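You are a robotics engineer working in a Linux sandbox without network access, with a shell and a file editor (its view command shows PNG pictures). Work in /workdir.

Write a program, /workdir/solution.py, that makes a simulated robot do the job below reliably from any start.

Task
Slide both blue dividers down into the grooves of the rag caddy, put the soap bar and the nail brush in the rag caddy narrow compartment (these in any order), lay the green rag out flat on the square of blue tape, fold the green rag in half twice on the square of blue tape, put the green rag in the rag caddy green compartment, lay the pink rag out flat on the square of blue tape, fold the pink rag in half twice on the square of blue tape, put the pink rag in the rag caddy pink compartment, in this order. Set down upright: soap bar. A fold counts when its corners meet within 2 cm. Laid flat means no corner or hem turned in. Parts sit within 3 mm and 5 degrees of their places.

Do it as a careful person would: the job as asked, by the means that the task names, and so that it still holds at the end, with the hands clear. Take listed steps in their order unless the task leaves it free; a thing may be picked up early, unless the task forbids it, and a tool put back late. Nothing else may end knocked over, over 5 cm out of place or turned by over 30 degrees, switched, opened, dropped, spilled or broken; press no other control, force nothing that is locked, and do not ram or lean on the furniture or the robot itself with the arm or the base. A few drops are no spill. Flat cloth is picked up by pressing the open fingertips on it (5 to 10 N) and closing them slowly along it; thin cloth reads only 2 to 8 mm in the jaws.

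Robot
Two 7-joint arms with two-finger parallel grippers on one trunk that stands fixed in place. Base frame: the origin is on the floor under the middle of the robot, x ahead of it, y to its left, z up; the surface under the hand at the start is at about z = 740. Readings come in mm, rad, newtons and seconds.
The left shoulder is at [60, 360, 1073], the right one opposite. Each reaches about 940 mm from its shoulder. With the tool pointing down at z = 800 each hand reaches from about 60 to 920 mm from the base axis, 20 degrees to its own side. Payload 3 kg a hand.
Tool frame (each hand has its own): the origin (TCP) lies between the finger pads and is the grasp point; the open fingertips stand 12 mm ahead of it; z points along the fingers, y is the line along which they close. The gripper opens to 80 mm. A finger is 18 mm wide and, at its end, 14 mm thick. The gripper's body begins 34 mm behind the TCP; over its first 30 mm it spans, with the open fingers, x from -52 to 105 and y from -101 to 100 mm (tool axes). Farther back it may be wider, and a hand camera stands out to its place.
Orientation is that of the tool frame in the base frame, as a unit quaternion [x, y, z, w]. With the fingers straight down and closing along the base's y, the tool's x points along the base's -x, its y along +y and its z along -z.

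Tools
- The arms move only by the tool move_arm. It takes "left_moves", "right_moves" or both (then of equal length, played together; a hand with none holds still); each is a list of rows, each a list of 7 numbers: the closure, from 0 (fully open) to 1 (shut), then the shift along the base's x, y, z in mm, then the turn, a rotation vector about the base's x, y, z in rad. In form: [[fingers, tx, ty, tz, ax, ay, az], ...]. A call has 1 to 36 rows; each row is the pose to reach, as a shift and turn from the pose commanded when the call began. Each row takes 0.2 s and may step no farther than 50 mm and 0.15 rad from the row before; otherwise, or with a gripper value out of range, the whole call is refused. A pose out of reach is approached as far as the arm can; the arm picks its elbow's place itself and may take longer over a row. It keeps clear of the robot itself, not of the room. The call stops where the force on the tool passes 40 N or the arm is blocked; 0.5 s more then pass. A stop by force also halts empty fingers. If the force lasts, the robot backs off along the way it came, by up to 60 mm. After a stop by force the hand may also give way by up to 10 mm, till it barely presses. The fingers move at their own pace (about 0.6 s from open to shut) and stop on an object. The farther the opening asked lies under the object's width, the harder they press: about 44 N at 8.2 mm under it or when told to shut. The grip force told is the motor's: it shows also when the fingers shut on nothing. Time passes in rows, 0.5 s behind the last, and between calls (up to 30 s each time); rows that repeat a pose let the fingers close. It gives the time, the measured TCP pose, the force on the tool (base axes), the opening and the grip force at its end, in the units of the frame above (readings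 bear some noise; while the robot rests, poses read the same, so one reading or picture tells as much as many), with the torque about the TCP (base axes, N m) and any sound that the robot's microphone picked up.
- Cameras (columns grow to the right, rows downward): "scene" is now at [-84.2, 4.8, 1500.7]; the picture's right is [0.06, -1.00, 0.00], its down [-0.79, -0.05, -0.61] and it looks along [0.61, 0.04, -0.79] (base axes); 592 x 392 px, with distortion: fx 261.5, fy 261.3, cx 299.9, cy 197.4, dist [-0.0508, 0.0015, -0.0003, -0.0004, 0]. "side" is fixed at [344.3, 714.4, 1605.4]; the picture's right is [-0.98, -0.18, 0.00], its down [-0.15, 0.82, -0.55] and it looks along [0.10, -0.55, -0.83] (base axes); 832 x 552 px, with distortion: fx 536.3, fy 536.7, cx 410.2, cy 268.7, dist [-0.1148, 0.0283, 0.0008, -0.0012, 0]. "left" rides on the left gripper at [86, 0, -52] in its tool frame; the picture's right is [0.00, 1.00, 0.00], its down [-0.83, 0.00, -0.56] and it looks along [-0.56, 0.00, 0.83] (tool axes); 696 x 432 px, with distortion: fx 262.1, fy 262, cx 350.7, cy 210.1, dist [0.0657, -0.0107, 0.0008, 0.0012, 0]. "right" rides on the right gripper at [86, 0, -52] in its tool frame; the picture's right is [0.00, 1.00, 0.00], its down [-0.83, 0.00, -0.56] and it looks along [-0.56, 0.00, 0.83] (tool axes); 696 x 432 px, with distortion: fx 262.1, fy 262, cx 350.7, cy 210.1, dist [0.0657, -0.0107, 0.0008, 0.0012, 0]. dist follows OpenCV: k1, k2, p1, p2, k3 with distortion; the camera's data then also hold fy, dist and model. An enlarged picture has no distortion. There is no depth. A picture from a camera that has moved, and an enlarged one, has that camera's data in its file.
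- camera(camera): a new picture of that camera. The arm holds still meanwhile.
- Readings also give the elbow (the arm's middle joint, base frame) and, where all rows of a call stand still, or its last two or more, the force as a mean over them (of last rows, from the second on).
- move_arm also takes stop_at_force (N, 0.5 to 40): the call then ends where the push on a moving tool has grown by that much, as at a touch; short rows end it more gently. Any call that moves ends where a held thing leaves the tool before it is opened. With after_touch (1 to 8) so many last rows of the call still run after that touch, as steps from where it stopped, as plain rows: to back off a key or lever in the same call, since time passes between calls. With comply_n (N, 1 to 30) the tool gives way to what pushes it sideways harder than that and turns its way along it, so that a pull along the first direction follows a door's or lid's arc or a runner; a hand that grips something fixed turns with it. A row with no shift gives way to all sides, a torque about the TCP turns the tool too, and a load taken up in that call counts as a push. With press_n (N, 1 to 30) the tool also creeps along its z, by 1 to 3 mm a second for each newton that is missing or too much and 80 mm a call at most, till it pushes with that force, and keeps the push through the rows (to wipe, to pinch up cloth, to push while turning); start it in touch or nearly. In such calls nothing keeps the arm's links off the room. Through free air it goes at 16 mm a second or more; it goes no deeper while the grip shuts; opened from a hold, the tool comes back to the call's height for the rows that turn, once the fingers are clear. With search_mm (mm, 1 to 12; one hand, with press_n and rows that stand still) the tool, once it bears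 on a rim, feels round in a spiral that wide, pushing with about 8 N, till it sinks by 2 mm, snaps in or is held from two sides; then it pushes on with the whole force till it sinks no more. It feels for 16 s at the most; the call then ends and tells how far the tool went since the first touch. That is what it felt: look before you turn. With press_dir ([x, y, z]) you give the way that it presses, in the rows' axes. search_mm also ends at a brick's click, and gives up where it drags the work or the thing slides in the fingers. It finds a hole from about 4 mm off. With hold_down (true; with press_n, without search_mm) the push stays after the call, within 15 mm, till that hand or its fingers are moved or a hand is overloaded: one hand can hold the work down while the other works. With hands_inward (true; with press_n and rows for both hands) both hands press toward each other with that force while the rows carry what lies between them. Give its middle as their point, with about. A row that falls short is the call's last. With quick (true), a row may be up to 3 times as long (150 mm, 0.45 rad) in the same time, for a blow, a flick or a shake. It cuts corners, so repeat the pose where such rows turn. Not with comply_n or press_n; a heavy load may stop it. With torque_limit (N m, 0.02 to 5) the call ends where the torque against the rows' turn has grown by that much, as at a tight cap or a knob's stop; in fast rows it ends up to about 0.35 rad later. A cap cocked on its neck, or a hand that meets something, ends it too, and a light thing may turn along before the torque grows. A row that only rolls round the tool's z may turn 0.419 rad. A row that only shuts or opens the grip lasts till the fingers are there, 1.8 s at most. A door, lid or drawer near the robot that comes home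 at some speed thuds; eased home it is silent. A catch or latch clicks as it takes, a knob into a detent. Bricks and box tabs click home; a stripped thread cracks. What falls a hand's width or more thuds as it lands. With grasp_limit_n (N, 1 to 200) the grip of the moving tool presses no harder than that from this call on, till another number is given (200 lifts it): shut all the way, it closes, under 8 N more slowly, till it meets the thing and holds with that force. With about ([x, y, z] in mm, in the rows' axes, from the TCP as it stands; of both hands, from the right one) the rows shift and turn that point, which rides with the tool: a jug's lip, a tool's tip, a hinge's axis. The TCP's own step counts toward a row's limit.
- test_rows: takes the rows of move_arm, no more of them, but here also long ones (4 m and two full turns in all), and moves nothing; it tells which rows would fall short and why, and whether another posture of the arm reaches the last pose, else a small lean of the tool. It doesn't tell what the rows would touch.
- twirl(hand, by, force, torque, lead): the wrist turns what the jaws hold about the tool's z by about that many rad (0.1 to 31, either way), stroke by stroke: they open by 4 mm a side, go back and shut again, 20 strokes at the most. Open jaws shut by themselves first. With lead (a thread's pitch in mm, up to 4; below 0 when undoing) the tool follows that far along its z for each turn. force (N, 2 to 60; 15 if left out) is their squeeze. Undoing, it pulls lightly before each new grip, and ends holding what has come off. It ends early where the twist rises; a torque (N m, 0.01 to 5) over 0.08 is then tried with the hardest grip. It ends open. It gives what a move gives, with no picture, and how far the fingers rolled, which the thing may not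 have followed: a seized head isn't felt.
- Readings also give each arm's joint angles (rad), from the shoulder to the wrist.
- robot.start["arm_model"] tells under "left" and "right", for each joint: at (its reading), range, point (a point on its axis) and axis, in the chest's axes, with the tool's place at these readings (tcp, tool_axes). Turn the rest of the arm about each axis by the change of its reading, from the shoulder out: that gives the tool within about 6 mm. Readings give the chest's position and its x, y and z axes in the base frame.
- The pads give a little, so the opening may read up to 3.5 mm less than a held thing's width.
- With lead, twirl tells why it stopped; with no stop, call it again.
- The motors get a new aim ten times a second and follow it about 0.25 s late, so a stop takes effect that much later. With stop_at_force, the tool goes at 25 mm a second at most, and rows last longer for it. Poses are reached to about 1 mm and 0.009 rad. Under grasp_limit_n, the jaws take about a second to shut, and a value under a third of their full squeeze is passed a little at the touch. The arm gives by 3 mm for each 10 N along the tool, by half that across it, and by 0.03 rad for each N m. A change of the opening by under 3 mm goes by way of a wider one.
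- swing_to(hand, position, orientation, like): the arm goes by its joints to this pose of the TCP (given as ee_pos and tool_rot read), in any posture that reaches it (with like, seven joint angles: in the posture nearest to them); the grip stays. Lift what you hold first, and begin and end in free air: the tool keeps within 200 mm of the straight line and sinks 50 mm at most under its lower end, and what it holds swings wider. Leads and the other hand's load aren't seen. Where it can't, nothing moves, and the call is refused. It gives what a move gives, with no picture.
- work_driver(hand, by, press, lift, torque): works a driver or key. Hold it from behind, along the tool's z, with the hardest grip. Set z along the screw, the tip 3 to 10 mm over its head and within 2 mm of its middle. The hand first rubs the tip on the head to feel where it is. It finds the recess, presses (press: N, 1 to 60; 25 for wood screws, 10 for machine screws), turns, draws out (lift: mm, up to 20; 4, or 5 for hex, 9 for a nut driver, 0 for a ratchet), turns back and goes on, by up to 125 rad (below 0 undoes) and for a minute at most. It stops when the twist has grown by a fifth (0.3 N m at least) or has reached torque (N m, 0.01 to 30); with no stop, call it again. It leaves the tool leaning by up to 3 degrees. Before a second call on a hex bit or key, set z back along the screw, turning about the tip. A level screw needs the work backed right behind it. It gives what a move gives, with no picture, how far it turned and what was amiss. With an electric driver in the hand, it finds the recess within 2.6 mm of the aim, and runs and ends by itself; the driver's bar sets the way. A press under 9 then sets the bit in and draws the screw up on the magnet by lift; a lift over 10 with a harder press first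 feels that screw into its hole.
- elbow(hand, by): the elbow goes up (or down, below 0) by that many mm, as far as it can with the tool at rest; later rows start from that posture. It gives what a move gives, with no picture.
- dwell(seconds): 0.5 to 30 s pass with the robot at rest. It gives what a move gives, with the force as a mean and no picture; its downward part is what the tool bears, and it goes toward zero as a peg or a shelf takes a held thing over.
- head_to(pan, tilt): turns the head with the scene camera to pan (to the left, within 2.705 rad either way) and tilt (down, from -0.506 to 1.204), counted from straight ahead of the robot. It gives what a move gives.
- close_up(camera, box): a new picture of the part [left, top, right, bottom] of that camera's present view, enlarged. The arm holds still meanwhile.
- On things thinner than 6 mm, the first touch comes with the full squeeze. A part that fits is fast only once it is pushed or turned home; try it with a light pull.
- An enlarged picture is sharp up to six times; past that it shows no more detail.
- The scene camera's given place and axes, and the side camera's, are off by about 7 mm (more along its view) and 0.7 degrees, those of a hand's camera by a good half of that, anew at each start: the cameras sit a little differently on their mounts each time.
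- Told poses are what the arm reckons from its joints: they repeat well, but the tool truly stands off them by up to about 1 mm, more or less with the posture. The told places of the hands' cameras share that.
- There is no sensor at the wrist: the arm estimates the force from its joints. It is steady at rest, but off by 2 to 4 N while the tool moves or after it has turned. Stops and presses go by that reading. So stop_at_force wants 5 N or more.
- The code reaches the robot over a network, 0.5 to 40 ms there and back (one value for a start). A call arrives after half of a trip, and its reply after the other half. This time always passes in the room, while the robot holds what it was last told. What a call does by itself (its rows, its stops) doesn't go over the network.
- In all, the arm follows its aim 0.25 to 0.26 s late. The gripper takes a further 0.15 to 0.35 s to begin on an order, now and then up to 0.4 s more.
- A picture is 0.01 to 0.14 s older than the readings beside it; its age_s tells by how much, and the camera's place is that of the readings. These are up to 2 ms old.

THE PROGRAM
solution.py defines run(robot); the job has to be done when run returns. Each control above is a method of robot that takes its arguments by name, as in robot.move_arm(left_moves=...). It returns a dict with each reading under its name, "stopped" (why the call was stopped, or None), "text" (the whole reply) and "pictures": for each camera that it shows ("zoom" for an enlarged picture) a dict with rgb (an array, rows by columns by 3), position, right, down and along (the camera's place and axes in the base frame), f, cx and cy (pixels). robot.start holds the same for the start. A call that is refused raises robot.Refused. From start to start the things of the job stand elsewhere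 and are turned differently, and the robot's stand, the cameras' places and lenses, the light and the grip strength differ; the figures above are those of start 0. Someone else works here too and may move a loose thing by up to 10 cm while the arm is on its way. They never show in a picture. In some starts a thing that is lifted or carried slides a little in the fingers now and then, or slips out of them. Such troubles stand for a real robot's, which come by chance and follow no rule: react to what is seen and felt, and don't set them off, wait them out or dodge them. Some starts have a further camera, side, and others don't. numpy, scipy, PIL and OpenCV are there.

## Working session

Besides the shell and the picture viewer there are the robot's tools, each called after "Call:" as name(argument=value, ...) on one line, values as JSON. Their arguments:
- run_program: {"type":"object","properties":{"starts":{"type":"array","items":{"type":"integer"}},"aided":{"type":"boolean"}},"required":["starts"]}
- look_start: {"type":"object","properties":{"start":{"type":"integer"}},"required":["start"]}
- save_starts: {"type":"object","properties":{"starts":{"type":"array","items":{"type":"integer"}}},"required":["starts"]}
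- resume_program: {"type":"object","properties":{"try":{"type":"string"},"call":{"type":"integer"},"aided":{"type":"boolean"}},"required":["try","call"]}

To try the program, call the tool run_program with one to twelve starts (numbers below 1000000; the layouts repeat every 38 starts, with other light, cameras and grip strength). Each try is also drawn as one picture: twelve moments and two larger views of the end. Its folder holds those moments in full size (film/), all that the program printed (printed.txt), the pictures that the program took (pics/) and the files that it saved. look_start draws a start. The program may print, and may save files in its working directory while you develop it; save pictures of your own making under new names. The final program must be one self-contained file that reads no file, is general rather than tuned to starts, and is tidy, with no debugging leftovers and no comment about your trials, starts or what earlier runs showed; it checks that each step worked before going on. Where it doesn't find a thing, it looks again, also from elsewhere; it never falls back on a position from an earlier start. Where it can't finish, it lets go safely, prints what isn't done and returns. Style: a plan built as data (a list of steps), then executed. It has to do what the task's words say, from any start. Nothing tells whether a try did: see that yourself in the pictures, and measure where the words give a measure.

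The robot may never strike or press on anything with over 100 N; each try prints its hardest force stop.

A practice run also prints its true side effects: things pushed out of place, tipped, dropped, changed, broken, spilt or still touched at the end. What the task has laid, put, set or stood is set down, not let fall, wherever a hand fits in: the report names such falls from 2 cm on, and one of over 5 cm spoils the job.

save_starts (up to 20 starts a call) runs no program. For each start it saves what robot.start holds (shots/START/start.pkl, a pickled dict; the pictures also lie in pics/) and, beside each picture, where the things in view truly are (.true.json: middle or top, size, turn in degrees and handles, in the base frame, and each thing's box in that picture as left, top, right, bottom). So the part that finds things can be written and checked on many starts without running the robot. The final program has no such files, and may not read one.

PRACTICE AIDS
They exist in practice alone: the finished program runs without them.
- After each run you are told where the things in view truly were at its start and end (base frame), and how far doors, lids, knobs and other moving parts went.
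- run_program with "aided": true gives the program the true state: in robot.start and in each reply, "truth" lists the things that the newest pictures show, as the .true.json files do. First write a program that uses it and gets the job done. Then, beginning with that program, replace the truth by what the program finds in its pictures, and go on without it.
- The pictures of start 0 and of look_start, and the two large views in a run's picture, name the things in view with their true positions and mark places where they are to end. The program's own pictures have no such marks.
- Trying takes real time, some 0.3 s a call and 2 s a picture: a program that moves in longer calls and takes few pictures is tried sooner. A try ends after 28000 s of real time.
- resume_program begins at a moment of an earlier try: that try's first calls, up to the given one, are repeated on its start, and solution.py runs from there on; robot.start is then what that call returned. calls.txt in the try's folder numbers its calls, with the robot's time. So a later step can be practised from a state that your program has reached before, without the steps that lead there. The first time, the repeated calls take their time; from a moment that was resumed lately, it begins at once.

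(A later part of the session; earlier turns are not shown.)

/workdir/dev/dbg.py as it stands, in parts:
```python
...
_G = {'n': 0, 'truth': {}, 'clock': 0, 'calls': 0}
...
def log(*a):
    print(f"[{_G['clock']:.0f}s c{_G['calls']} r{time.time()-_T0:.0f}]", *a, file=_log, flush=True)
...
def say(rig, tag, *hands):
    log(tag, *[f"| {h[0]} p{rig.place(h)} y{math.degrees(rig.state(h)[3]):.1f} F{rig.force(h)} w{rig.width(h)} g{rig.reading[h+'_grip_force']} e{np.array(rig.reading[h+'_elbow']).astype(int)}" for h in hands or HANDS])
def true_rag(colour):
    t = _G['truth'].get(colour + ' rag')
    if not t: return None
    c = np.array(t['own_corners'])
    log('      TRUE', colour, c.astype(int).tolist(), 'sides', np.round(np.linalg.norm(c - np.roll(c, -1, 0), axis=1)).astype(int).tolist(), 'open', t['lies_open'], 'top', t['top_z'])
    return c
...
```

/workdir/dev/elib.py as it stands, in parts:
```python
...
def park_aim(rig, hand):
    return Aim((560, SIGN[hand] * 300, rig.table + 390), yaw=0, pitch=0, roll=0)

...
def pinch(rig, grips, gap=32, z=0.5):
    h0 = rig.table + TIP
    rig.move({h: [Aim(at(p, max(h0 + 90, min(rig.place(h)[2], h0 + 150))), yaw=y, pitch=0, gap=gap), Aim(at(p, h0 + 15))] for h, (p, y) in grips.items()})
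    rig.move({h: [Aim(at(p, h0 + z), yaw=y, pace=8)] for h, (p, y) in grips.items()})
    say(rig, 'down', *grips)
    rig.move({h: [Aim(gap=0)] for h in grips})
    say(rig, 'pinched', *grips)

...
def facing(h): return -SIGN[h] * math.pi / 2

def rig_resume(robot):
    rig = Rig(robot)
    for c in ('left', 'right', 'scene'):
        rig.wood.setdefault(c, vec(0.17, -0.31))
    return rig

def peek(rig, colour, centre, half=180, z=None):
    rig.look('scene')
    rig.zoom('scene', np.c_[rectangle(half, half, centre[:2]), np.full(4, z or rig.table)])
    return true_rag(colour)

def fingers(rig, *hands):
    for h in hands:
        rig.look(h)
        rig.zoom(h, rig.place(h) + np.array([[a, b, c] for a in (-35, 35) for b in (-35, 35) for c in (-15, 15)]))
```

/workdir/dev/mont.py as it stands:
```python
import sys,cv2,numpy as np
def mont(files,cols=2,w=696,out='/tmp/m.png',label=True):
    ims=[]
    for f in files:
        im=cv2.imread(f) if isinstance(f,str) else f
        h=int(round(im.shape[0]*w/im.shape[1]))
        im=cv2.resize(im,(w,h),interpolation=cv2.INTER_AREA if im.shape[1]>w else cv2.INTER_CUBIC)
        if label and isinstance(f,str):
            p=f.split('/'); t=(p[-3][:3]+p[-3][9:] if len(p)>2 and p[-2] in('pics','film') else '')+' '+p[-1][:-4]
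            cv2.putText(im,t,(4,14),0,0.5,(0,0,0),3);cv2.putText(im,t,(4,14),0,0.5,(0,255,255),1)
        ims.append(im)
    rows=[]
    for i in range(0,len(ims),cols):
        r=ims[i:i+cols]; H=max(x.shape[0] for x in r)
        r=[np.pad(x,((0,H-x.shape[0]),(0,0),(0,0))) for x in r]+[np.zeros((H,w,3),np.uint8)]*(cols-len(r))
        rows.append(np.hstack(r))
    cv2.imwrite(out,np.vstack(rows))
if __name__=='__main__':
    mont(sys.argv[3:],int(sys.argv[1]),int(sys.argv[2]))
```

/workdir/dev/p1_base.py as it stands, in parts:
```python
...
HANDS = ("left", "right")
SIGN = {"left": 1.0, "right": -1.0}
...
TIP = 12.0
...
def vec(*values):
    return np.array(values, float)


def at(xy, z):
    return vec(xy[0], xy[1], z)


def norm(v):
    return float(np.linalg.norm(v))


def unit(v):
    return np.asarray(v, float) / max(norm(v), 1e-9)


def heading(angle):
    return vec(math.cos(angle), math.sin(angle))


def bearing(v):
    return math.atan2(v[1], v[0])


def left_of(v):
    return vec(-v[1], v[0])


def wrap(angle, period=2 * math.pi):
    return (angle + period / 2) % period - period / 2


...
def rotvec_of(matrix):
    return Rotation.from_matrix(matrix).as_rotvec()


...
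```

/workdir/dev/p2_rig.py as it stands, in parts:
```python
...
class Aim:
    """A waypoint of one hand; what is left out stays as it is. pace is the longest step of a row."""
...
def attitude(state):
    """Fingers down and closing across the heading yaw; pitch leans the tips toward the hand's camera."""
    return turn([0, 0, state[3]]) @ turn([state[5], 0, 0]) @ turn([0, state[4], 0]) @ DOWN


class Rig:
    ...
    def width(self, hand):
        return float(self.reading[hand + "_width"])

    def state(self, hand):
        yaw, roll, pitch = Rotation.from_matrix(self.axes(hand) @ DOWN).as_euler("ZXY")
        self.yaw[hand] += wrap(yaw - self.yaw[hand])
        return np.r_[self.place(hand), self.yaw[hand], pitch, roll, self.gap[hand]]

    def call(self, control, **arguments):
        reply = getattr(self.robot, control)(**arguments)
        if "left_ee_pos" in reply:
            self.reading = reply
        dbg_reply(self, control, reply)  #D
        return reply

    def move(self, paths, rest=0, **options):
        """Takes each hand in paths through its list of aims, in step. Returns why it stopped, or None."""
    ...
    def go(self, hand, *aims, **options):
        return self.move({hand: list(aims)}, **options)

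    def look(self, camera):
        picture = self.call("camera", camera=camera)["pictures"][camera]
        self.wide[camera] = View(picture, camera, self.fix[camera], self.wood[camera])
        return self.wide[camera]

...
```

Call:
resume_program(try="009_start50", call=93, aided=true)

```text
start 50: the program ran to its end; ended at 167 s after 33 calls; force stops 0; side effects: none; picture: runs/010_start50/film.png
truly, at the start (base frame, mm): rag caddy middle [577.0, 291.0, 760.0], turned -73.0 degrees; divider middle [764.0, -98.0, 769.0], turned 63.0 degrees; divider middle [725.0, -78.0, 769.0], turned 63.0 degrees; soap bar middle [805.0, 30.0, 764.0], turned 153.0 degrees; rag caddy narrow compartment top [743.0, 341.0, 746.0], turned -73.0 degrees; nail brush middle [834.0, 87.0, 764.0], turned 153.0 degrees; green rag middle [403.0, -366.0, 758.0], its own corners [[357.0, -450.0, 742.0], [389.0, -370.0, 741.0], [381.0, -243.0, 741.0], [408.0, -431.0, 773.0]], 25% lying open; square of blue tape top [490.0, -40.0, 740.0], turned -90.0 degrees; rag caddy green compartment top [473.0, 259.0, 746.0], turned -73.0 degrees; pink rag middle [617.0, -429.0, 758.0], its own corners [[653.0, -455.0, 741.0], [631.0, -344.0, 741.0], [637.0, -381.0, 743.0], [562.0, -499.0, 741.0]], 27% lying open; rag caddy pink compartment top [639.0, 310.0, 746.0], turned -73.0 degrees; divider board middle [774.0, -30.0, 750.0], turned 63.0 degrees
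truly, at the end (base frame, mm): rag caddy middle [577.0, 291.0, 760.0], turned -73.0 degrees; divider middle [764.0, -98.0, 769.0], turned 63.0 degrees; divider middle [725.0, -78.0, 769.0], turned 63.0 degrees; soap bar middle [805.0, 30.0, 764.0], turned 153.0 degrees; rag caddy narrow compartment top [743.0, 341.0, 746.0], turned -73.0 degrees; nail brush middle [834.0, 87.0, 764.0], turned 153.0 degrees; green rag middle [497.0, -40.0, 743.0], its own corners [[557.0, 94.0, 741.0], [558.0, 86.0, 743.0], [561.0, -170.0, 746.0], [555.0, -173.0, 741.0]], 50% lying open; square of blue tape top [490.0, -40.0, 740.0], turned -90.0 degrees; rag caddy green compartment top [473.0, 259.0, 746.0], turned -73.0 degrees; pink rag middle [617.0, -429.0, 758.0], its own corners [[653.0, -455.0, 741.0], [631.0, -344.0, 741.0], [637.0, -381.0, 743.0], [562.0, -499.0, 741.0]], 27% lying open; rag caddy pink compartment top [639.0, 310.0, 746.0], turned -73.0 degrees
```

```bash
cd /workdir/runs/010_start50; cut -c1-260 log.txt; cd pics; python3 /workdir/dev/mont.py 4 480 $(ls *.png | grep -v scene | grep -v ^000)
```

```text
[123s c1 r52] down [505.  45.] 752.5 | l p[504.7  44.7 754.4] y0.1 F[2.6 1.8 4.3] w36.2 g0.2 e[ 237  191 1289]
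[125s c2 r57] pinched | l p[504.7  44.7 754.4] y0.2 F[1.6 4.  3.9] w2.2 g22.7 e[ 237  191 1289]
[125s c3 r58]       TRUE green [[550, 89, 743], [554, 73, 746], [559, -167, 746], [552, -163, 741]] sides [17, 240, 9, 252] open 0.47 top 765.0
[128s c6 r66]       TRUE green [[553, 102, 741], [556, 88, 743], [559, -167, 746], [552, -163, 741]] sides [14, 255, 9, 265] open 0.51 top 755.0
[131s c7 r70] down [ 505. -120.] 750.5 | l p[ 505.9 -121.1  754.6] y-0.0 F[1.4 2.2 7.1] w35.8 g0.1 e[ 231  132 1231]
[132s c8 r75] pinched | l p[ 506.3 -121.4  755. ] y0.1 F[2.2 2.4 5.9] w2.2 g29.0 e[ 232  133 1231]
[132s c9 r76]       TRUE green [[555, 93, 741], [557, 81, 743], [544, -162, 745], [547, -161, 742]] sides [12, 243, 4, 254] open 0.47 top 762.0
[139s c12 r92]       TRUE green [[555, 94, 741], [557, 81, 743], [557, -170, 744], [551, -172, 741]] sides [13, 251, 7, 266] open 0.5 top 754.0
[141s c13 r96] down [505. -40.] 748.5 | l p[505.9 -40.5 754.2] y-0.5 F[ 1.1  2.  11.4] w36.2 g1.0 e[ 236  162 1263]
[147s c14 r109] pinched | l p[507.  -40.8 754.3] y-0.5 F[ 2.3  1.3 11.6] w2.2 g12.3 e[ 236  162 1264]
[147s c15 r110]       TRUE green [[556, 85, 741], [560, 72, 743], [561, -158, 747], [555, -166, 742]] sides [14, 230, 11, 251] open 0.45 top 763.0
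[150s c18 r117]       TRUE green [[556, 96, 741], [559, 84, 743], [562, -166, 746], [556, -171, 741]] sides [13, 250, 9, 267] open 0.51 top 755.0
[152s c19 r120] down [540. -40.] 751 | l p[540.7 -40.5 754.9] y0.1 F[0.9 3.5 7.3] w36.2 g0.0 e[ 251  163 1251]
[154s c20 r126] pinched | l p[541.  -40.2 754.8] y0.3 F[4.2 2.4 5.4] w2.6 g28.5 e[ 251  163 1251]
[154s c21 r127]       TRUE green [[564, 86, 741], [569, 74, 743], [573, -153, 746], [562, -163, 741]] sides [13, 227, 16, 249] open 0.48 top 759.0
[157s c24 r136]       TRUE green [[559, 93, 741], [561, 84, 743], [563, -170, 746], [557, -172, 741]] sides [9, 254, 8, 265] open 0.52 top 755.0
[159s c25 r139] down [448. -40.] 751 | l p[449.2 -40.3 754.3] y-0.1 F[0.3 2.  4.9] w44.5 g0.0 e[ 215  165 1284]
[161s c26 r145] pinched | l p[449.1 -40.7 754.4] y0.1 F[1.5 1.7 4.1] w3.2 g28.1 e[ 215  165 1284]
[161s c27 r146]       TRUE green [[543, 89, 741], [546, 81, 743], [552, -169, 746], [545, -170, 741]] sides [9, 250, 9, 259] open 0.46 top 759.0
[164s c30 r153]       TRUE green [[557, 94, 741], [558, 86, 743], [561, -170, 746], [555, -173, 741]] sides [8, 256, 8, 267] open 0.5 top 753.0
[167s c33 r156]       TRUE green [[557, 94, 741], [558, 86, 743], [561, -170, 746], [555, -173, 741]] sides [8, 256, 8, 267] open 0.5 top 753.0
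```

View /tmp/m.png

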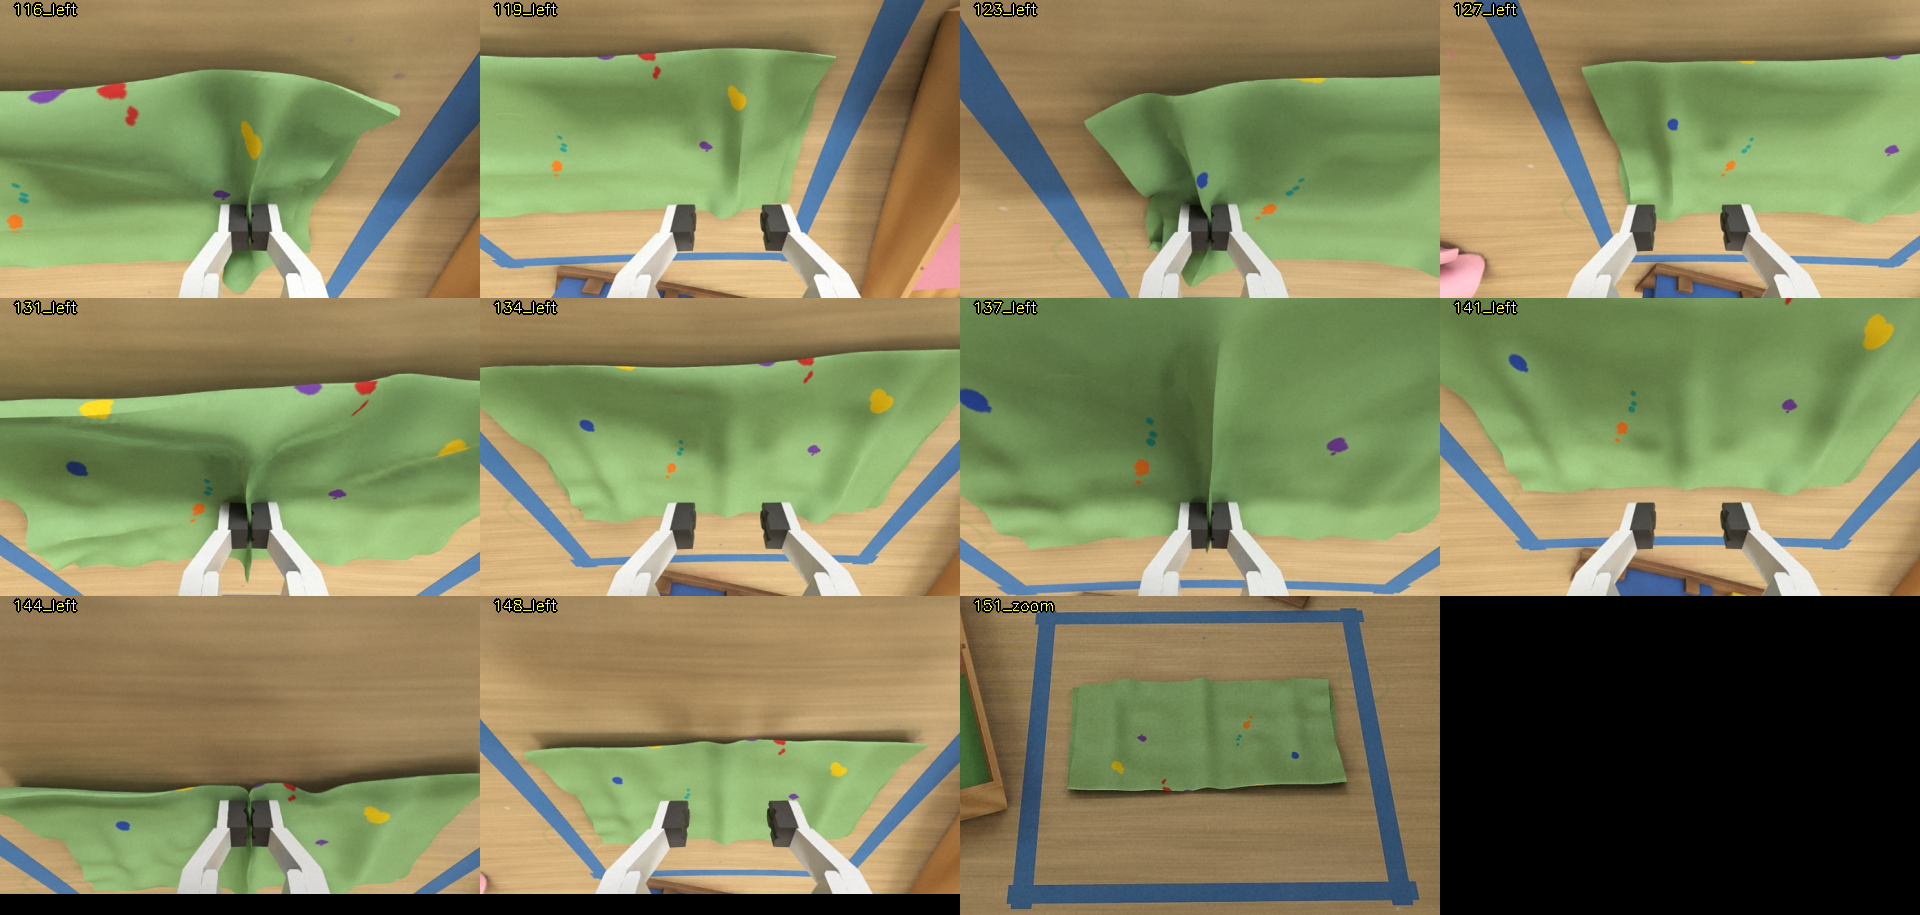

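```bash
cd /workdir/dev; cat > e10.py <<'E'


def can(rig, goals):
    rows = {}
    for h, g in goals.items():
        s = rig.state(h); g = np.array(g, float)
        rows[h + '_moves'] = [[0.5, *(e[:3] - s[:3]).tolist(), *rotvec_of(attitude(e) @ attitude(s).T).tolist()] for e in np.linspace(s, np.r_[g, 40], 6)[1:]]
    return rig.robot.test_rows(**rows)['text'].replace('\n', ' | ')[:260]

def run(robot):
    rig = rig_resume(robot)
    T = vec(490, -40)
    for d in (100, 115):
        for pitch in (-0.2, -0.3, -0.4):
            log('side by side', d, pitch, can(rig, {h: (T[0], T[1] + SIGN[h] * d / 2, 760, facing(h), pitch, 0) for h in HANDS}))
            log('in line', d, pitch, can(rig, {'left': (T[0] - d / 2, T[1], 760, 0, pitch, 0), 'right': (T[0] + d / 2, T[1], 760, 3.14, pitch, 0)}))
    h = 'left'
    p = vec(497, -40)
    rig.go(h, Aim(at(p, 860), yaw=0, gap=72), Aim(at(p, 770)), Aim(at(p, 750), pace=6), rest=1)
    say(rig, 'down', h)
    rig.go(h, Aim(gap=0), rest=1)
    say(rig, 'pinched', h); fingers(rig, h); true_rag('green')
    rig.go(h, Aim((None, None, 800), pace=25), Aim((None, None, 890), pace=40), Aim((T[0], T[1] - 160, 890), yaw=0))
    say(rig, 'top', h); rig.look(h); peek(rig, 'green', vec(T[0], T[1] - 160), 100, 830)
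    rig.go(h, Aim((None, None, 860)), Aim((None, T[1] - 65, 815), pace=30), Aim((None, T[1] + 25, 772), pace=30), Aim((None, T[1] + 37, 763), pace=10))
    say(rig, 'laid', h); fingers(rig, h); true_rag('green')
    rig.go(h, Aim(gap=40))
    rig.go(h, Aim((None, T[1] + 110, 763), pace=10), Aim((None, None, 810), pace=20))
    rig.look(h)
    rig.go(h, Aim((None, None, 900)), park_aim(rig, h))
    c = peek(rig, 'green', T, 110)
    log('FOLD2 miss', np.linalg.norm(c[:, None] - c[None], axis=2).max())
E
python3 build.py p1_base.py p2_rig.py p3_fit.py p4_cal.py dbg.py elib.py e10.py
```

```text
610 lines
```

Call:
resume_program(try="009_start50", call=93, aided=true)

```text
start 50: the program ran to its end; ended at 145 s after 29 calls; force stops 0; side effects: none; picture: runs/011_start50/film.png
truly, at the start (base frame, mm): rag caddy middle [577.0, 291.0, 760.0], turned -73.0 degrees; divider middle [764.0, -98.0, 769.0], turned 63.0 degrees; divider middle [725.0, -78.0, 769.0], turned 63.0 degrees; soap bar middle [805.0, 30.0, 764.0], turned 153.0 degrees; rag caddy narrow compartment top [743.0, 341.0, 746.0], turned -73.0 degrees; nail brush middle [834.0, 87.0, 764.0], turned 153.0 degrees; green rag middle [403.0, -366.0, 758.0], its own corners [[357.0, -450.0, 742.0], [389.0, -370.0, 741.0], [381.0, -243.0, 741.0], [408.0, -431.0, 773.0]], 25% lying open; square of blue tape top [490.0, -40.0, 740.0], turned -90.0 degrees; rag caddy green compartment top [473.0, 259.0, 746.0], turned -73.0 degrees; pink rag middle [617.0, -429.0, 758.0], its own corners [[653.0, -455.0, 741.0], [631.0, -344.0, 741.0], [637.0, -381.0, 743.0], [562.0, -499.0, 741.0]], 27% lying open; rag caddy pink compartment top [639.0, 310.0, 746.0], turned -73.0 degrees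; divider board middle [774.0, -30.0, 750.0], turned 63.0 degrees
truly, at the end (base frame, mm): rag caddy middle [577.0, 291.0, 760.0], turned -73.0 degrees; divider middle [764.0, -98.0, 769.0], turned 63.0 degrees; divider middle [725.0, -78.0, 769.0], turned 63.0 degrees; soap bar middle [805.0, 30.0, 764.0], turned 153.0 degrees; rag caddy narrow compartment top [743.0, 341.0, 746.0], turned -73.0 degrees; nail brush middle [834.0, 87.0, 764.0], turned 153.0 degrees; green rag middle [483.0, -25.0, 745.0], its own corners [[517.0, -109.0, 741.0], [531.0, -84.0, 741.0], [549.0, -91.0, 747.0], [550.0, -84.0, 741.0]], 28% lying open; square of blue tape top [490.0, -40.0, 740.0], turned -90.0 degrees; rag caddy green compartment top [473.0, 259.0, 746.0], turned -73.0 degrees; pink rag middle [617.0, -429.0, 758.0], its own corners [[653.0, -455.0, 741.0], [631.0, -344.0, 741.0], [637.0, -381.0, 743.0], [562.0, -499.0, 741.0]], 27% lying open; rag caddy pink compartment top [639.0, 310.0, 746.0], turned -73.0 degrees
```

```bash
cd /workdir/runs/011_start50; cut -c1-330 log.txt; cd pics; python3 /workdir/dev/mont.py 4 480 $(ls *.png | grep -v scene | grep -v ^000)
```

```text
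[0s c0 r3] side by side 100 -0.2 every row is in reach
[0s c0 r3] in line 100 -0.2 every row is in reach
[0s c0 r4] side by side 100 -0.3 every row is in reach
[0s c0 r4] in line 100 -0.3 every row is in reach
[0s c0 r4] side by side 100 -0.4 every row is in reach
[0s c0 r5] in line 100 -0.4 every row is in reach
[0s c0 r5] side by side 115 -0.2 every row is in reach
[0s c0 r6] in line 115 -0.2 left hand would fall short: row 4, 5 (row 4: the arm would meet the other arm; short by 10.0 mm and 0.0 rad; another posture of the arm reaches the last pose)
[0s c0 r6] side by side 115 -0.3 every row is in reach
[0s c0 r7] in line 115 -0.3 every row is in reach
[0s c0 r7] side by side 115 -0.4 every row is in reach
[0s c0 r7] in line 115 -0.4 every row is in reach
[124s c1 r13] down | l p[496.5 -40.8 754.1] y0.1 F[1.8 0.4 5.5] w72.3 g0.1 e[ 233  163 1268]
[130s c2 r29] pinched | l p[497.3 -41.  754.2] y0.1 F[3.7 1.5 9.5] w6.1 g4.5 e[ 233  163 1268]
[130s c4 r31]       TRUE green [[547, 71, 741], [551, 58, 743], [552, -153, 746], [549, -146, 741]] sides [14, 211, 9, 217] open 0.38 top 778.0
[132s c5 r40] top | l p[ 489.6 -199.5  885.8] y0.1 F[ 1.8  3.  -2.5] w3.5 g29.1 e[ 203  137 1264]
[132s c8 r43]       TRUE green [[501, -183, 744], [513, -170, 764], [525, -188, 758], [531, -185, 762]] sides [27, 22, 8, 35] open 0.09 top 906.0
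[135s c9 r52] laid | l p[489.   -2.3 763. ] y0.2 F[ 0.4 -0.2  0.9] w3.5 g29.2 e[ 230  183 1288]
[135s c11 r54]       TRUE green [[518, -116, 741], [531, -90, 741], [545, -114, 746], [549, -100, 741]] sides [29, 28, 15, 35] open 0.25 top 785.0
[145s c17 r80]       TRUE green [[517, -109, 741], [531, -84, 741], [549, -91, 747], [550, -84, 741]] sides [29, 20, 9, 41] open 0.28 top 759.0
[145s c17 r80] FOLD2 miss 41.400483088968905
```

View /tmp/m.png

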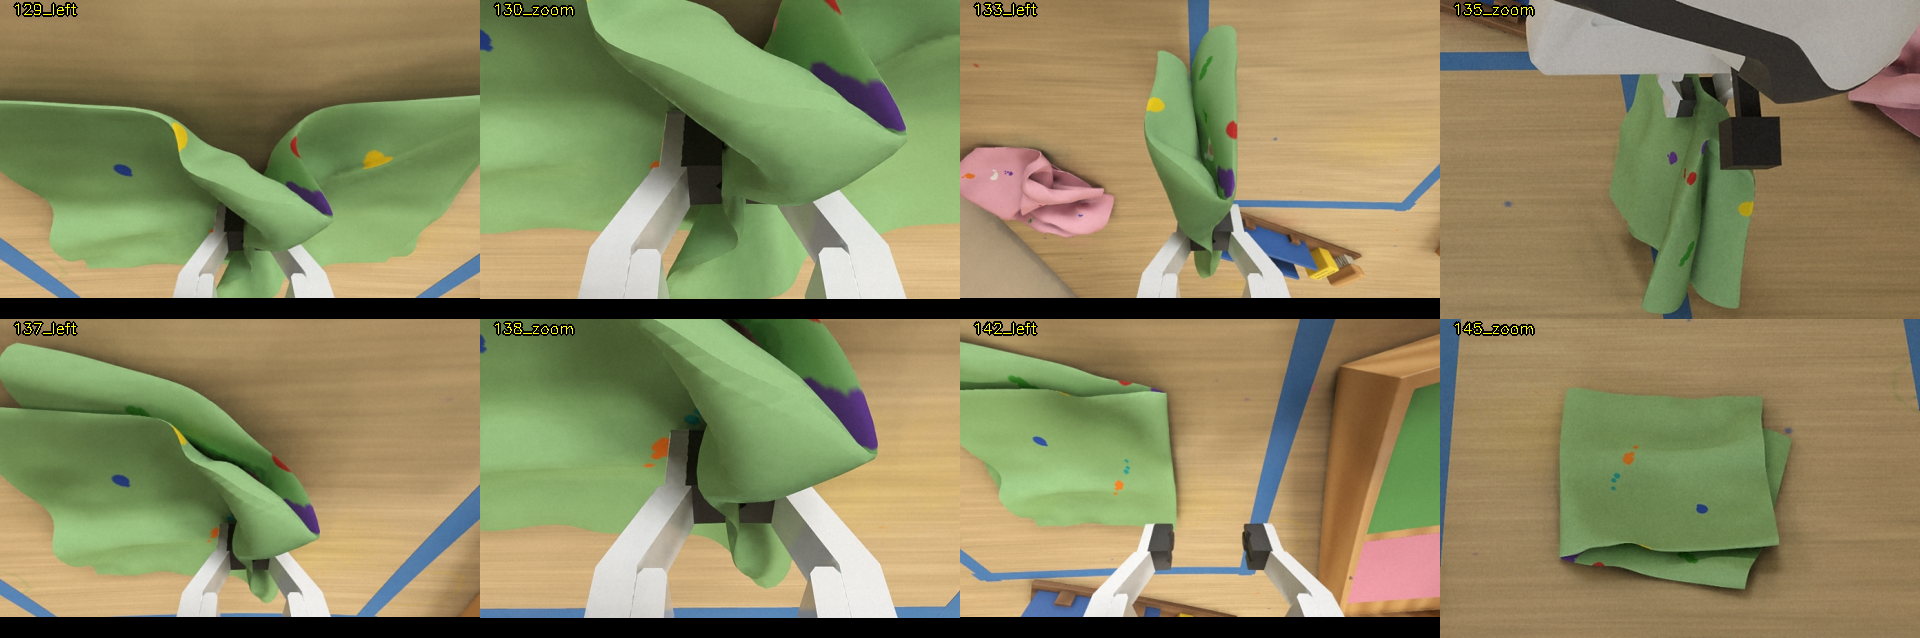

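```bash
cd /workdir/dev; cat > e11.py <<'E'


def run(robot):
    rig = rig_resume(robot)
    T = vec(490, -40)
    P = {'left': vec(456, -40.5), 'right': vec(533, -40.5)}
    P = {'left': vec(452, -40.5), 'right': vec(540, -40.5)}
    Y = {'left': 0, 'right': math.pi}
    off = {h: P[h][0] - 496 for h in HANDS}
    pit = -0.38; z0 = 740 + 12 * math.cos(pit) + 9 * abs(math.sin(pit))
    rig.move({h: [Aim(at(P[h] + (np.sign(off[h]) * 60, SIGN[h] * 120), 900), yaw=Y[h], pitch=pit, gap=48), Aim(at(P[h], 820)), Aim(at(P[h], z0 + 18)), Aim(at(P[h], z0 - 1), pace=6)] for h in HANDS}, rest=1)
    say(rig, 'down')
    rig.move({h: [Aim(gap=0)] for h in HANDS}, rest=2)
    say(rig, 'pinched'); fingers(rig, *HANDS); true_rag('green')
    rig.move({h: [Aim((None, None, 800), pace=25), Aim((None, None, 895), pace=40), Aim((T[0] + off[h], T[1] - 150, 895))] for h in HANDS})
    say(rig, 'top'); [rig.look(h) for h in HANDS]; peek(rig, 'green', vec(T[0], T[1] - 150), 100, 830)
    rig.move({h: [Aim((None, None, 866)), Aim((None, T[1] - 55, 822), pace=30), Aim((None, T[1] + 40, 772), pace=30), Aim((None, T[1] + 52, 764), pace=10)] for h in HANDS})
    say(rig, 'laid'); fingers(rig, *HANDS); true_rag('green')
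    rig.move({h: [Aim(gap=28)] for h in HANDS})
    rig.move({h: [Aim((None, T[1] + 105, 763), pace=12), Aim((None, None, 810), pace=20)] for h in HANDS})
    [rig.look(h) for h in HANDS]
    rig.move({h: [Aim((T[0] + 2 * off[h], T[1] + 100 + SIGN[h] * 150, 930)), park_aim(rig, h)] for h in HANDS})
    c = peek(rig, 'green', T, 110)
    log('FOLD2 miss', np.linalg.norm(c[:, None] - c[None], axis=2).max())
E
python3 build.py p1_base.py p2_rig.py p3_fit.py p4_cal.py dbg.py elib.py e11.py
```

```text
602 lines
```

Call:
resume_program(try="009_start50", call=93, aided=true)

```text
start 50: the program ran to its end; ended at 145 s after 23 calls; force stops 0; side effects: none; picture: runs/012_start50/film.png
truly, at the start (base frame, mm): rag caddy middle [577.0, 291.0, 760.0], turned -73.0 degrees; divider middle [764.0, -98.0, 769.0], turned 63.0 degrees; divider middle [725.0, -78.0, 769.0], turned 63.0 degrees; soap bar middle [805.0, 30.0, 764.0], turned 153.0 degrees; rag caddy narrow compartment top [743.0, 341.0, 746.0], turned -73.0 degrees; nail brush middle [834.0, 87.0, 764.0], turned 153.0 degrees; green rag middle [403.0, -366.0, 758.0], its own corners [[357.0, -450.0, 742.0], [389.0, -370.0, 741.0], [381.0, -243.0, 741.0], [408.0, -431.0, 773.0]], 25% lying open; square of blue tape top [490.0, -40.0, 740.0], turned -90.0 degrees; rag caddy green compartment top [473.0, 259.0, 746.0], turned -73.0 degrees; pink rag middle [617.0, -429.0, 758.0], its own corners [[653.0, -455.0, 741.0], [631.0, -344.0, 741.0], [637.0, -381.0, 743.0], [562.0, -499.0, 741.0]], 27% lying open; rag caddy pink compartment top [639.0, 310.0, 746.0], turned -73.0 degrees; divider board middle [774.0, -30.0, 750.0], turned 63.0 degrees
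truly, at the end (base frame, mm): rag caddy middle [577.0, 291.0, 760.0], turned -73.0 degrees; divider middle [764.0, -98.0, 769.0], turned 63.0 degrees; divider middle [725.0, -78.0, 769.0], turned 63.0 degrees; soap bar middle [805.0, 30.0, 764.0], turned 153.0 degrees; rag caddy narrow compartment top [743.0, 341.0, 746.0], turned -73.0 degrees; nail brush middle [834.0, 87.0, 764.0], turned 153.0 degrees; green rag middle [467.0, 1.0, 747.0], its own corners [[453.0, -92.0, 741.0], [542.0, -37.0, 741.0], [542.0, -72.0, 744.0], [451.0, -88.0, 754.0]], 31% lying open; square of blue tape top [490.0, -40.0, 740.0], turned -90.0 degrees; rag caddy green compartment top [473.0, 259.0, 746.0], turned -73.0 degrees; pink rag middle [617.0, -429.0, 758.0], its own corners [[653.0, -455.0, 741.0], [631.0, -344.0, 741.0], [637.0, -381.0, 743.0], [562.0, -499.0, 741.0]], 27% lying open; rag caddy pink compartment top [639.0, 310.0, 746.0], turned -73.0 degrees
```

```bash
cd /workdir/runs/012_start50; cut -c1-330 log.txt; cd pics; python3 /workdir/dev/mont.py 5 384 $(ls *.png | grep -v ^000)
```

```text
[127s c1 r9] down | l p[451.3 -41.1 756.3] y0.2 F[2.2 2.7 8.1] w47.7 g0.1 e[ 241  190 1286] | r p[539.9 -40.4 757.2] y179.8 F[-2.6  4.6  6.5] w47.4 g0.0 e[ 271 -180 1245]
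[129s c2 r17] pinched | l p[451.9 -41.2 756.8] y0.3 F[4.4 2.4 5.4] w3.2 g28.5 e[ 240  189 1284] | r p[540.2 -39.5 757.2] y179.8 F[-2.6  4.5  7.3] w9.3 g28.4 e[ 271 -180 1245]
[129s c6 r21]       TRUE green [[547, 80, 741], [551, 69, 743], [562, -158, 745], [556, -149, 741]] sides [12, 227, 12, 229] open 0.43 top 757.0
[132s c7 r29] top | l p[ 445.1 -188.3  891.5] y0.3 F[ 2.6  2.1 -2. ] w2.9 g29.0 e[ 209  184 1304] | r p[ 532.4 -190.5  891.5] y179.8 F[-2.1  4.8  1. ] w9.3 g28.5 e[ 215 -267 1344]
[132s c11 r33]       TRUE green [[462, -152, 741], [544, -168, 775], [542, -207, 757], [476, -192, 741]] sides [90, 43, 70, 42] open 0.14 top 892.0
[134s c12 r42] laid | l p[445.   10.5 764.6] y0.2 F[ 1.9 -0.4  0.5] w2.9 g29.0 e[ 229  204 1304] | r p[533.1  11.5 764.4] y179.7 F[-1.5  4.   0.7] w9.3 g28.1 e[ 265 -165 1235]
[134s c16 r46]       TRUE green [[460, -134, 741], [546, -75, 741], [546, -110, 743], [457, -131, 753]] sides [104, 35, 92, 13] open 0.29 top 771.0
[145s c23 r64]       TRUE green [[453, -92, 741], [542, -37, 741], [542, -72, 744], [451, -88, 754]] sides [105, 35, 93, 14] open 0.31 top 775.0
[145s c23 r64] FOLD2 miss 105.12373661547615
```

View /tmp/m.png

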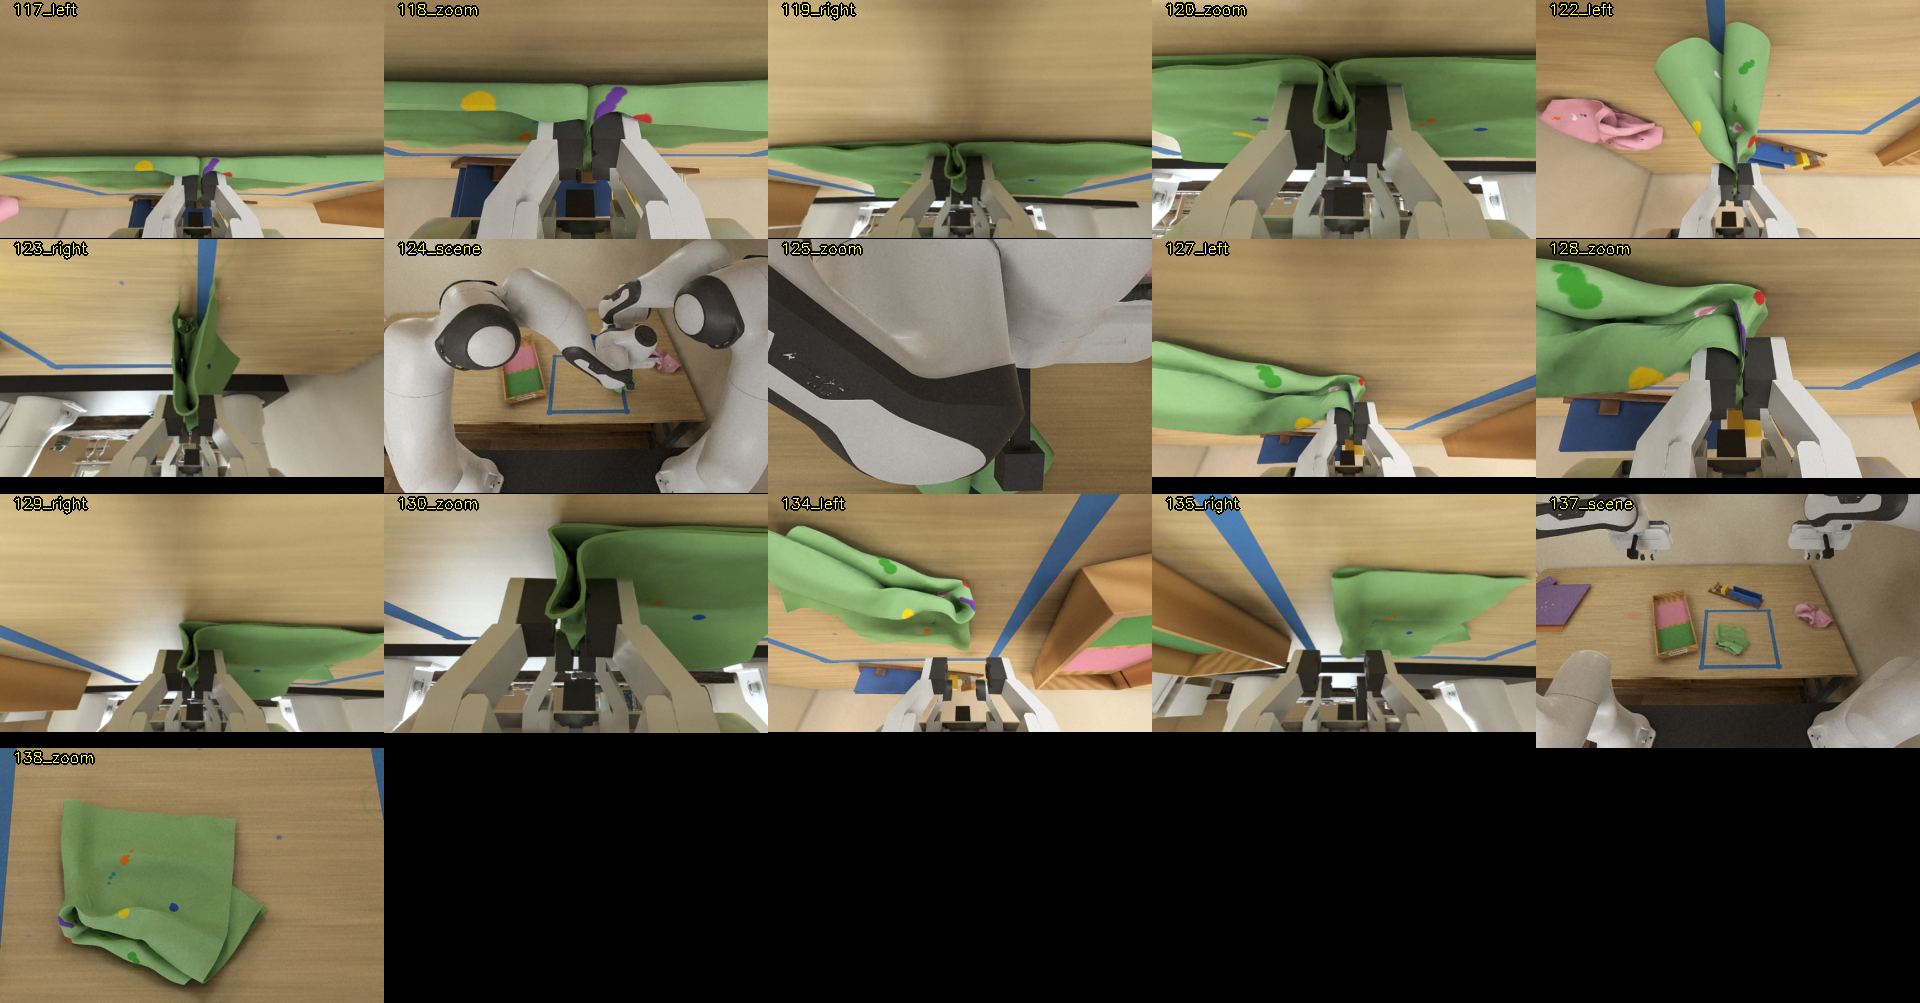

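```bash
cd /workdir
cd dev; cat > e12.py <<'E'


def touch_z(rig, pitch):
    return rig.table + TIP * math.cos(pitch) + 9 * abs(math.sin(pitch))

def pinch2(rig, P, Y, pitch, gap, depth):
    z0 = touch_z(rig, pitch)
    rig.move({h: [Aim(at(P[h], 820), yaw=Y[h], pitch=pitch, roll=0, gap=gap), Aim(at(P[h], z0 + 16)), Aim(at(P[h], z0 - depth), pace=6)] for h in P}, rest=1)
    say(rig, 'down', *P)
    todo = list(P)
    for k in range(4):
        rig.move({h: [Aim(gap=0)] for h in todo}, rest=2)
        for _ in range(3):
            if all(rig.reading[h + '_grip_force'] > 15 for h in todo): break
            rig.call('dwell', seconds=0.7)
        say(rig, 'pinched', *P)
        todo = [h for h in todo if rig.width(h) > 5.5]
        if not todo: break
        rig.move({h: [Aim(gap=20)] for h in todo})

def run(robot):
    rig = rig_resume(robot)
    T = vec(490, -40)
    c = peek(rig, 'green', T)[:, :2]
    m = {'left': (c[0] + c[1]) / 2, 'right': (c[2] + c[3]) / 2}
    e = unit(m['left'] - m['right'])
    P = {h: m[h] - SIGN[h] * 18 * e for h in HANDS}
    span = norm(P['left'] - P['right'])
    pinch2(rig, P, {h: facing(h) + wrap(bearing(e) - math.pi / 2) for h in HANDS}, 0, 28, 0)
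    rig.move({h: [Aim((None, None, 800), pace=25), Aim((None, None, 895), pace=40), Aim((T[0] + 160, T[1] + SIGN[h] * span / 2, 890), yaw=facing(h))] for h in HANDS})
    rig.move({h: [Aim((None, None, 872)), Aim((T[0] + 60, None, 825), roll=SIGN[h] * 0.35, pace=30), Aim((T[0] - 45, None, 772), pace=30), Aim((T[0] - 55, None, 767), pace=10)] for h in HANDS})
    say(rig, 'laid'); fingers(rig, 'left'); true_rag('green')
    rig.move({h: [Aim(gap=20)] for h in HANDS})
    rig.move({h: [Aim((T[0] - 85, None, 785), pace=15), Aim((None, None, 860), roll=0)] for h in HANDS})
    rig.look('left')
    rig.move({h: [park_aim(rig, h)] for h in HANDS})
    c = peek(rig, 'green', T)[:, :2]
    log('FOLD1 miss', norm(c[0] - c[1]), norm(c[2] - c[3]))
    a, b = (c[0] + c[1]) / 2, (c[2] + c[3]) / 2
    e = unit(a - b); n = left_of(e); hem = (a + b) / 2
    P = {'right': hem + 22 * n, 'left': hem + 110 * n}
    off = {'left': -44, 'right': 44}
    y = wrap(bearing(e) - math.pi / 2)
    rig.move({h: [Aim(at(P[h] + (np.sign(off[h]) * 60, SIGN[h] * 120), 900), yaw=y + (h == 'right') * math.pi, pitch=-0.38)] for h in HANDS})
    pinch2(rig, P, {'left': y, 'right': y + math.pi}, -0.38, 48, 1)
    fingers(rig, *HANDS); true_rag('green')
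    rig.move({h: [Aim((None, None, 800), pace=25), Aim((None, None, 895), pace=40), Aim((T[0] + off[h], T[1] - 150, 895), yaw=(h == 'right') * math.pi)] for h in HANDS})
    say(rig, 'top'); [rig.look(h) for h in HANDS]; true_rag('green')
    rig.move({h: [Aim((None, None, 866)), Aim((None, T[1] - 55, 822), pace=30), Aim((None, T[1] + 40, 772), pace=30), Aim((None, T[1] + 48, 764), pace=10)] for h in HANDS})
    say(rig, 'laid'); fingers(rig, *HANDS); true_rag('green')
    rig.move({h: [Aim(gap=20)] for h in HANDS})
    rig.move({h: [Aim((None, None, 810), pace=20)] for h in HANDS})
    [rig.look(h) for h in HANDS]
    rig.move({h: [Aim((T[0] + 2 * off[h], T[1] + 50 + SIGN[h] * 150, 930)), park_aim(rig, h)] for h in HANDS})
    c = peek(rig, 'green', T, 110)
    log('FOLD2 miss', np.linalg.norm(c[:, None] - c[None], axis=2).max())
    h = 'left'
    p = vec(T[0], T[1] + 48)
    pinch2(rig, {h: p}, {h: 0}, 0, 44, -3)
    fingers(rig, h); true_rag('green')
    t = _G['truth']['rag caddy green compartment']; q = vec(*t['top'][:2]); yaw = math.radians(t['yaw'])
    u = heading(yaw); u = u if u[1] > 0 else -u
    rig.go(h, Aim((None, None, 800), pace=25), Aim((None, None, 930), pace=40), Aim(at(q - 130 * u, 925), yaw=bearing(u) - math.pi / 2))
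    rig.look(h); true_rag('green')
    rig.go(h, *[Aim(at(q + s * u, z), pace=25) for s, z in ((-110, 895), (-40, 850), (30, 815), (55, 790), (50, 768))])
    say(rig, 'in', h); rig.look(h); true_rag('green')
    rig.go(h, Aim(gap=20)); rig.go(h, Aim((None, None, 830), pace=25), park_aim(rig, h))
    c = peek(rig, 'green', q, 110)
    log('IN miss', np.linalg.norm(c[:, None] - c[None], axis=2).max())
E
python3 build.py p1_base.py p2_rig.py p3_fit.py p4_cal.py dbg.py elib.py e12.py
```

```text
647 lines
```

Call:
resume_program(try="006_start50", call=70, aided=true)

```text
start 50: the program ran to its end; ended at 176 s after 59 calls; force stops 0; side effects: none; picture: runs/013_start50/film.png
truly, at the start (base frame, mm): rag caddy middle [577.0, 291.0, 760.0], turned -73.0 degrees; divider middle [764.0, -98.0, 769.0], turned 63.0 degrees; divider middle [725.0, -78.0, 769.0], turned 63.0 degrees; soap bar middle [805.0, 30.0, 764.0], turned 153.0 degrees; rag caddy narrow compartment top [743.0, 341.0, 746.0], turned -73.0 degrees; nail brush middle [834.0, 87.0, 764.0], turned 153.0 degrees; green rag middle [403.0, -366.0, 758.0], its own corners [[357.0, -450.0, 742.0], [389.0, -370.0, 741.0], [381.0, -243.0, 741.0], [408.0, -431.0, 773.0]], 25% lying open; square of blue tape top [490.0, -40.0, 740.0], turned -90.0 degrees; rag caddy green compartment top [473.0, 259.0, 746.0], turned -73.0 degrees; pink rag middle [617.0, -429.0, 758.0], its own corners [[653.0, -455.0, 741.0], [631.0, -344.0, 741.0], [637.0, -381.0, 743.0], [562.0, -499.0, 741.0]], 27% lying open; rag caddy pink compartment top [639.0, 310.0, 746.0], turned -73.0 degrees; divider board middle [774.0, -30.0, 750.0], turned 63.0 degrees
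truly, at the end (base frame, mm): rag caddy middle [577.0, 291.0, 760.0], turned -73.0 degrees; divider middle [764.0, -98.0, 769.0], turned 63.0 degrees; divider middle [725.0, -78.0, 769.0], turned 63.0 degrees; soap bar middle [805.0, 30.0, 764.0], turned 153.0 degrees; rag caddy narrow compartment top [743.0, 341.0, 746.0], turned -73.0 degrees; nail brush middle [834.0, 87.0, 764.0], turned 153.0 degrees; green rag middle [472.0, 222.0, 763.0], its own corners [[408.0, 120.0, 741.0], [561.0, 229.0, 747.0], [546.0, 206.0, 757.0], [486.0, 130.0, 753.0]], 35% lying open; square of blue tape top [490.0, -40.0, 740.0], turned -90.0 degrees; rag caddy green compartment top [473.0, 259.0, 746.0], turned -73.0 degrees; pink rag middle [617.0, -429.0, 758.0], its own corners [[653.0, -455.0, 741.0], [631.0, -344.0, 741.0], [637.0, -381.0, 743.0], [562.0, -499.0, 741.0]], 27% lying open; rag caddy pink compartment top [639.0, 310.0, 746.0], turned -73.0 degrees
```

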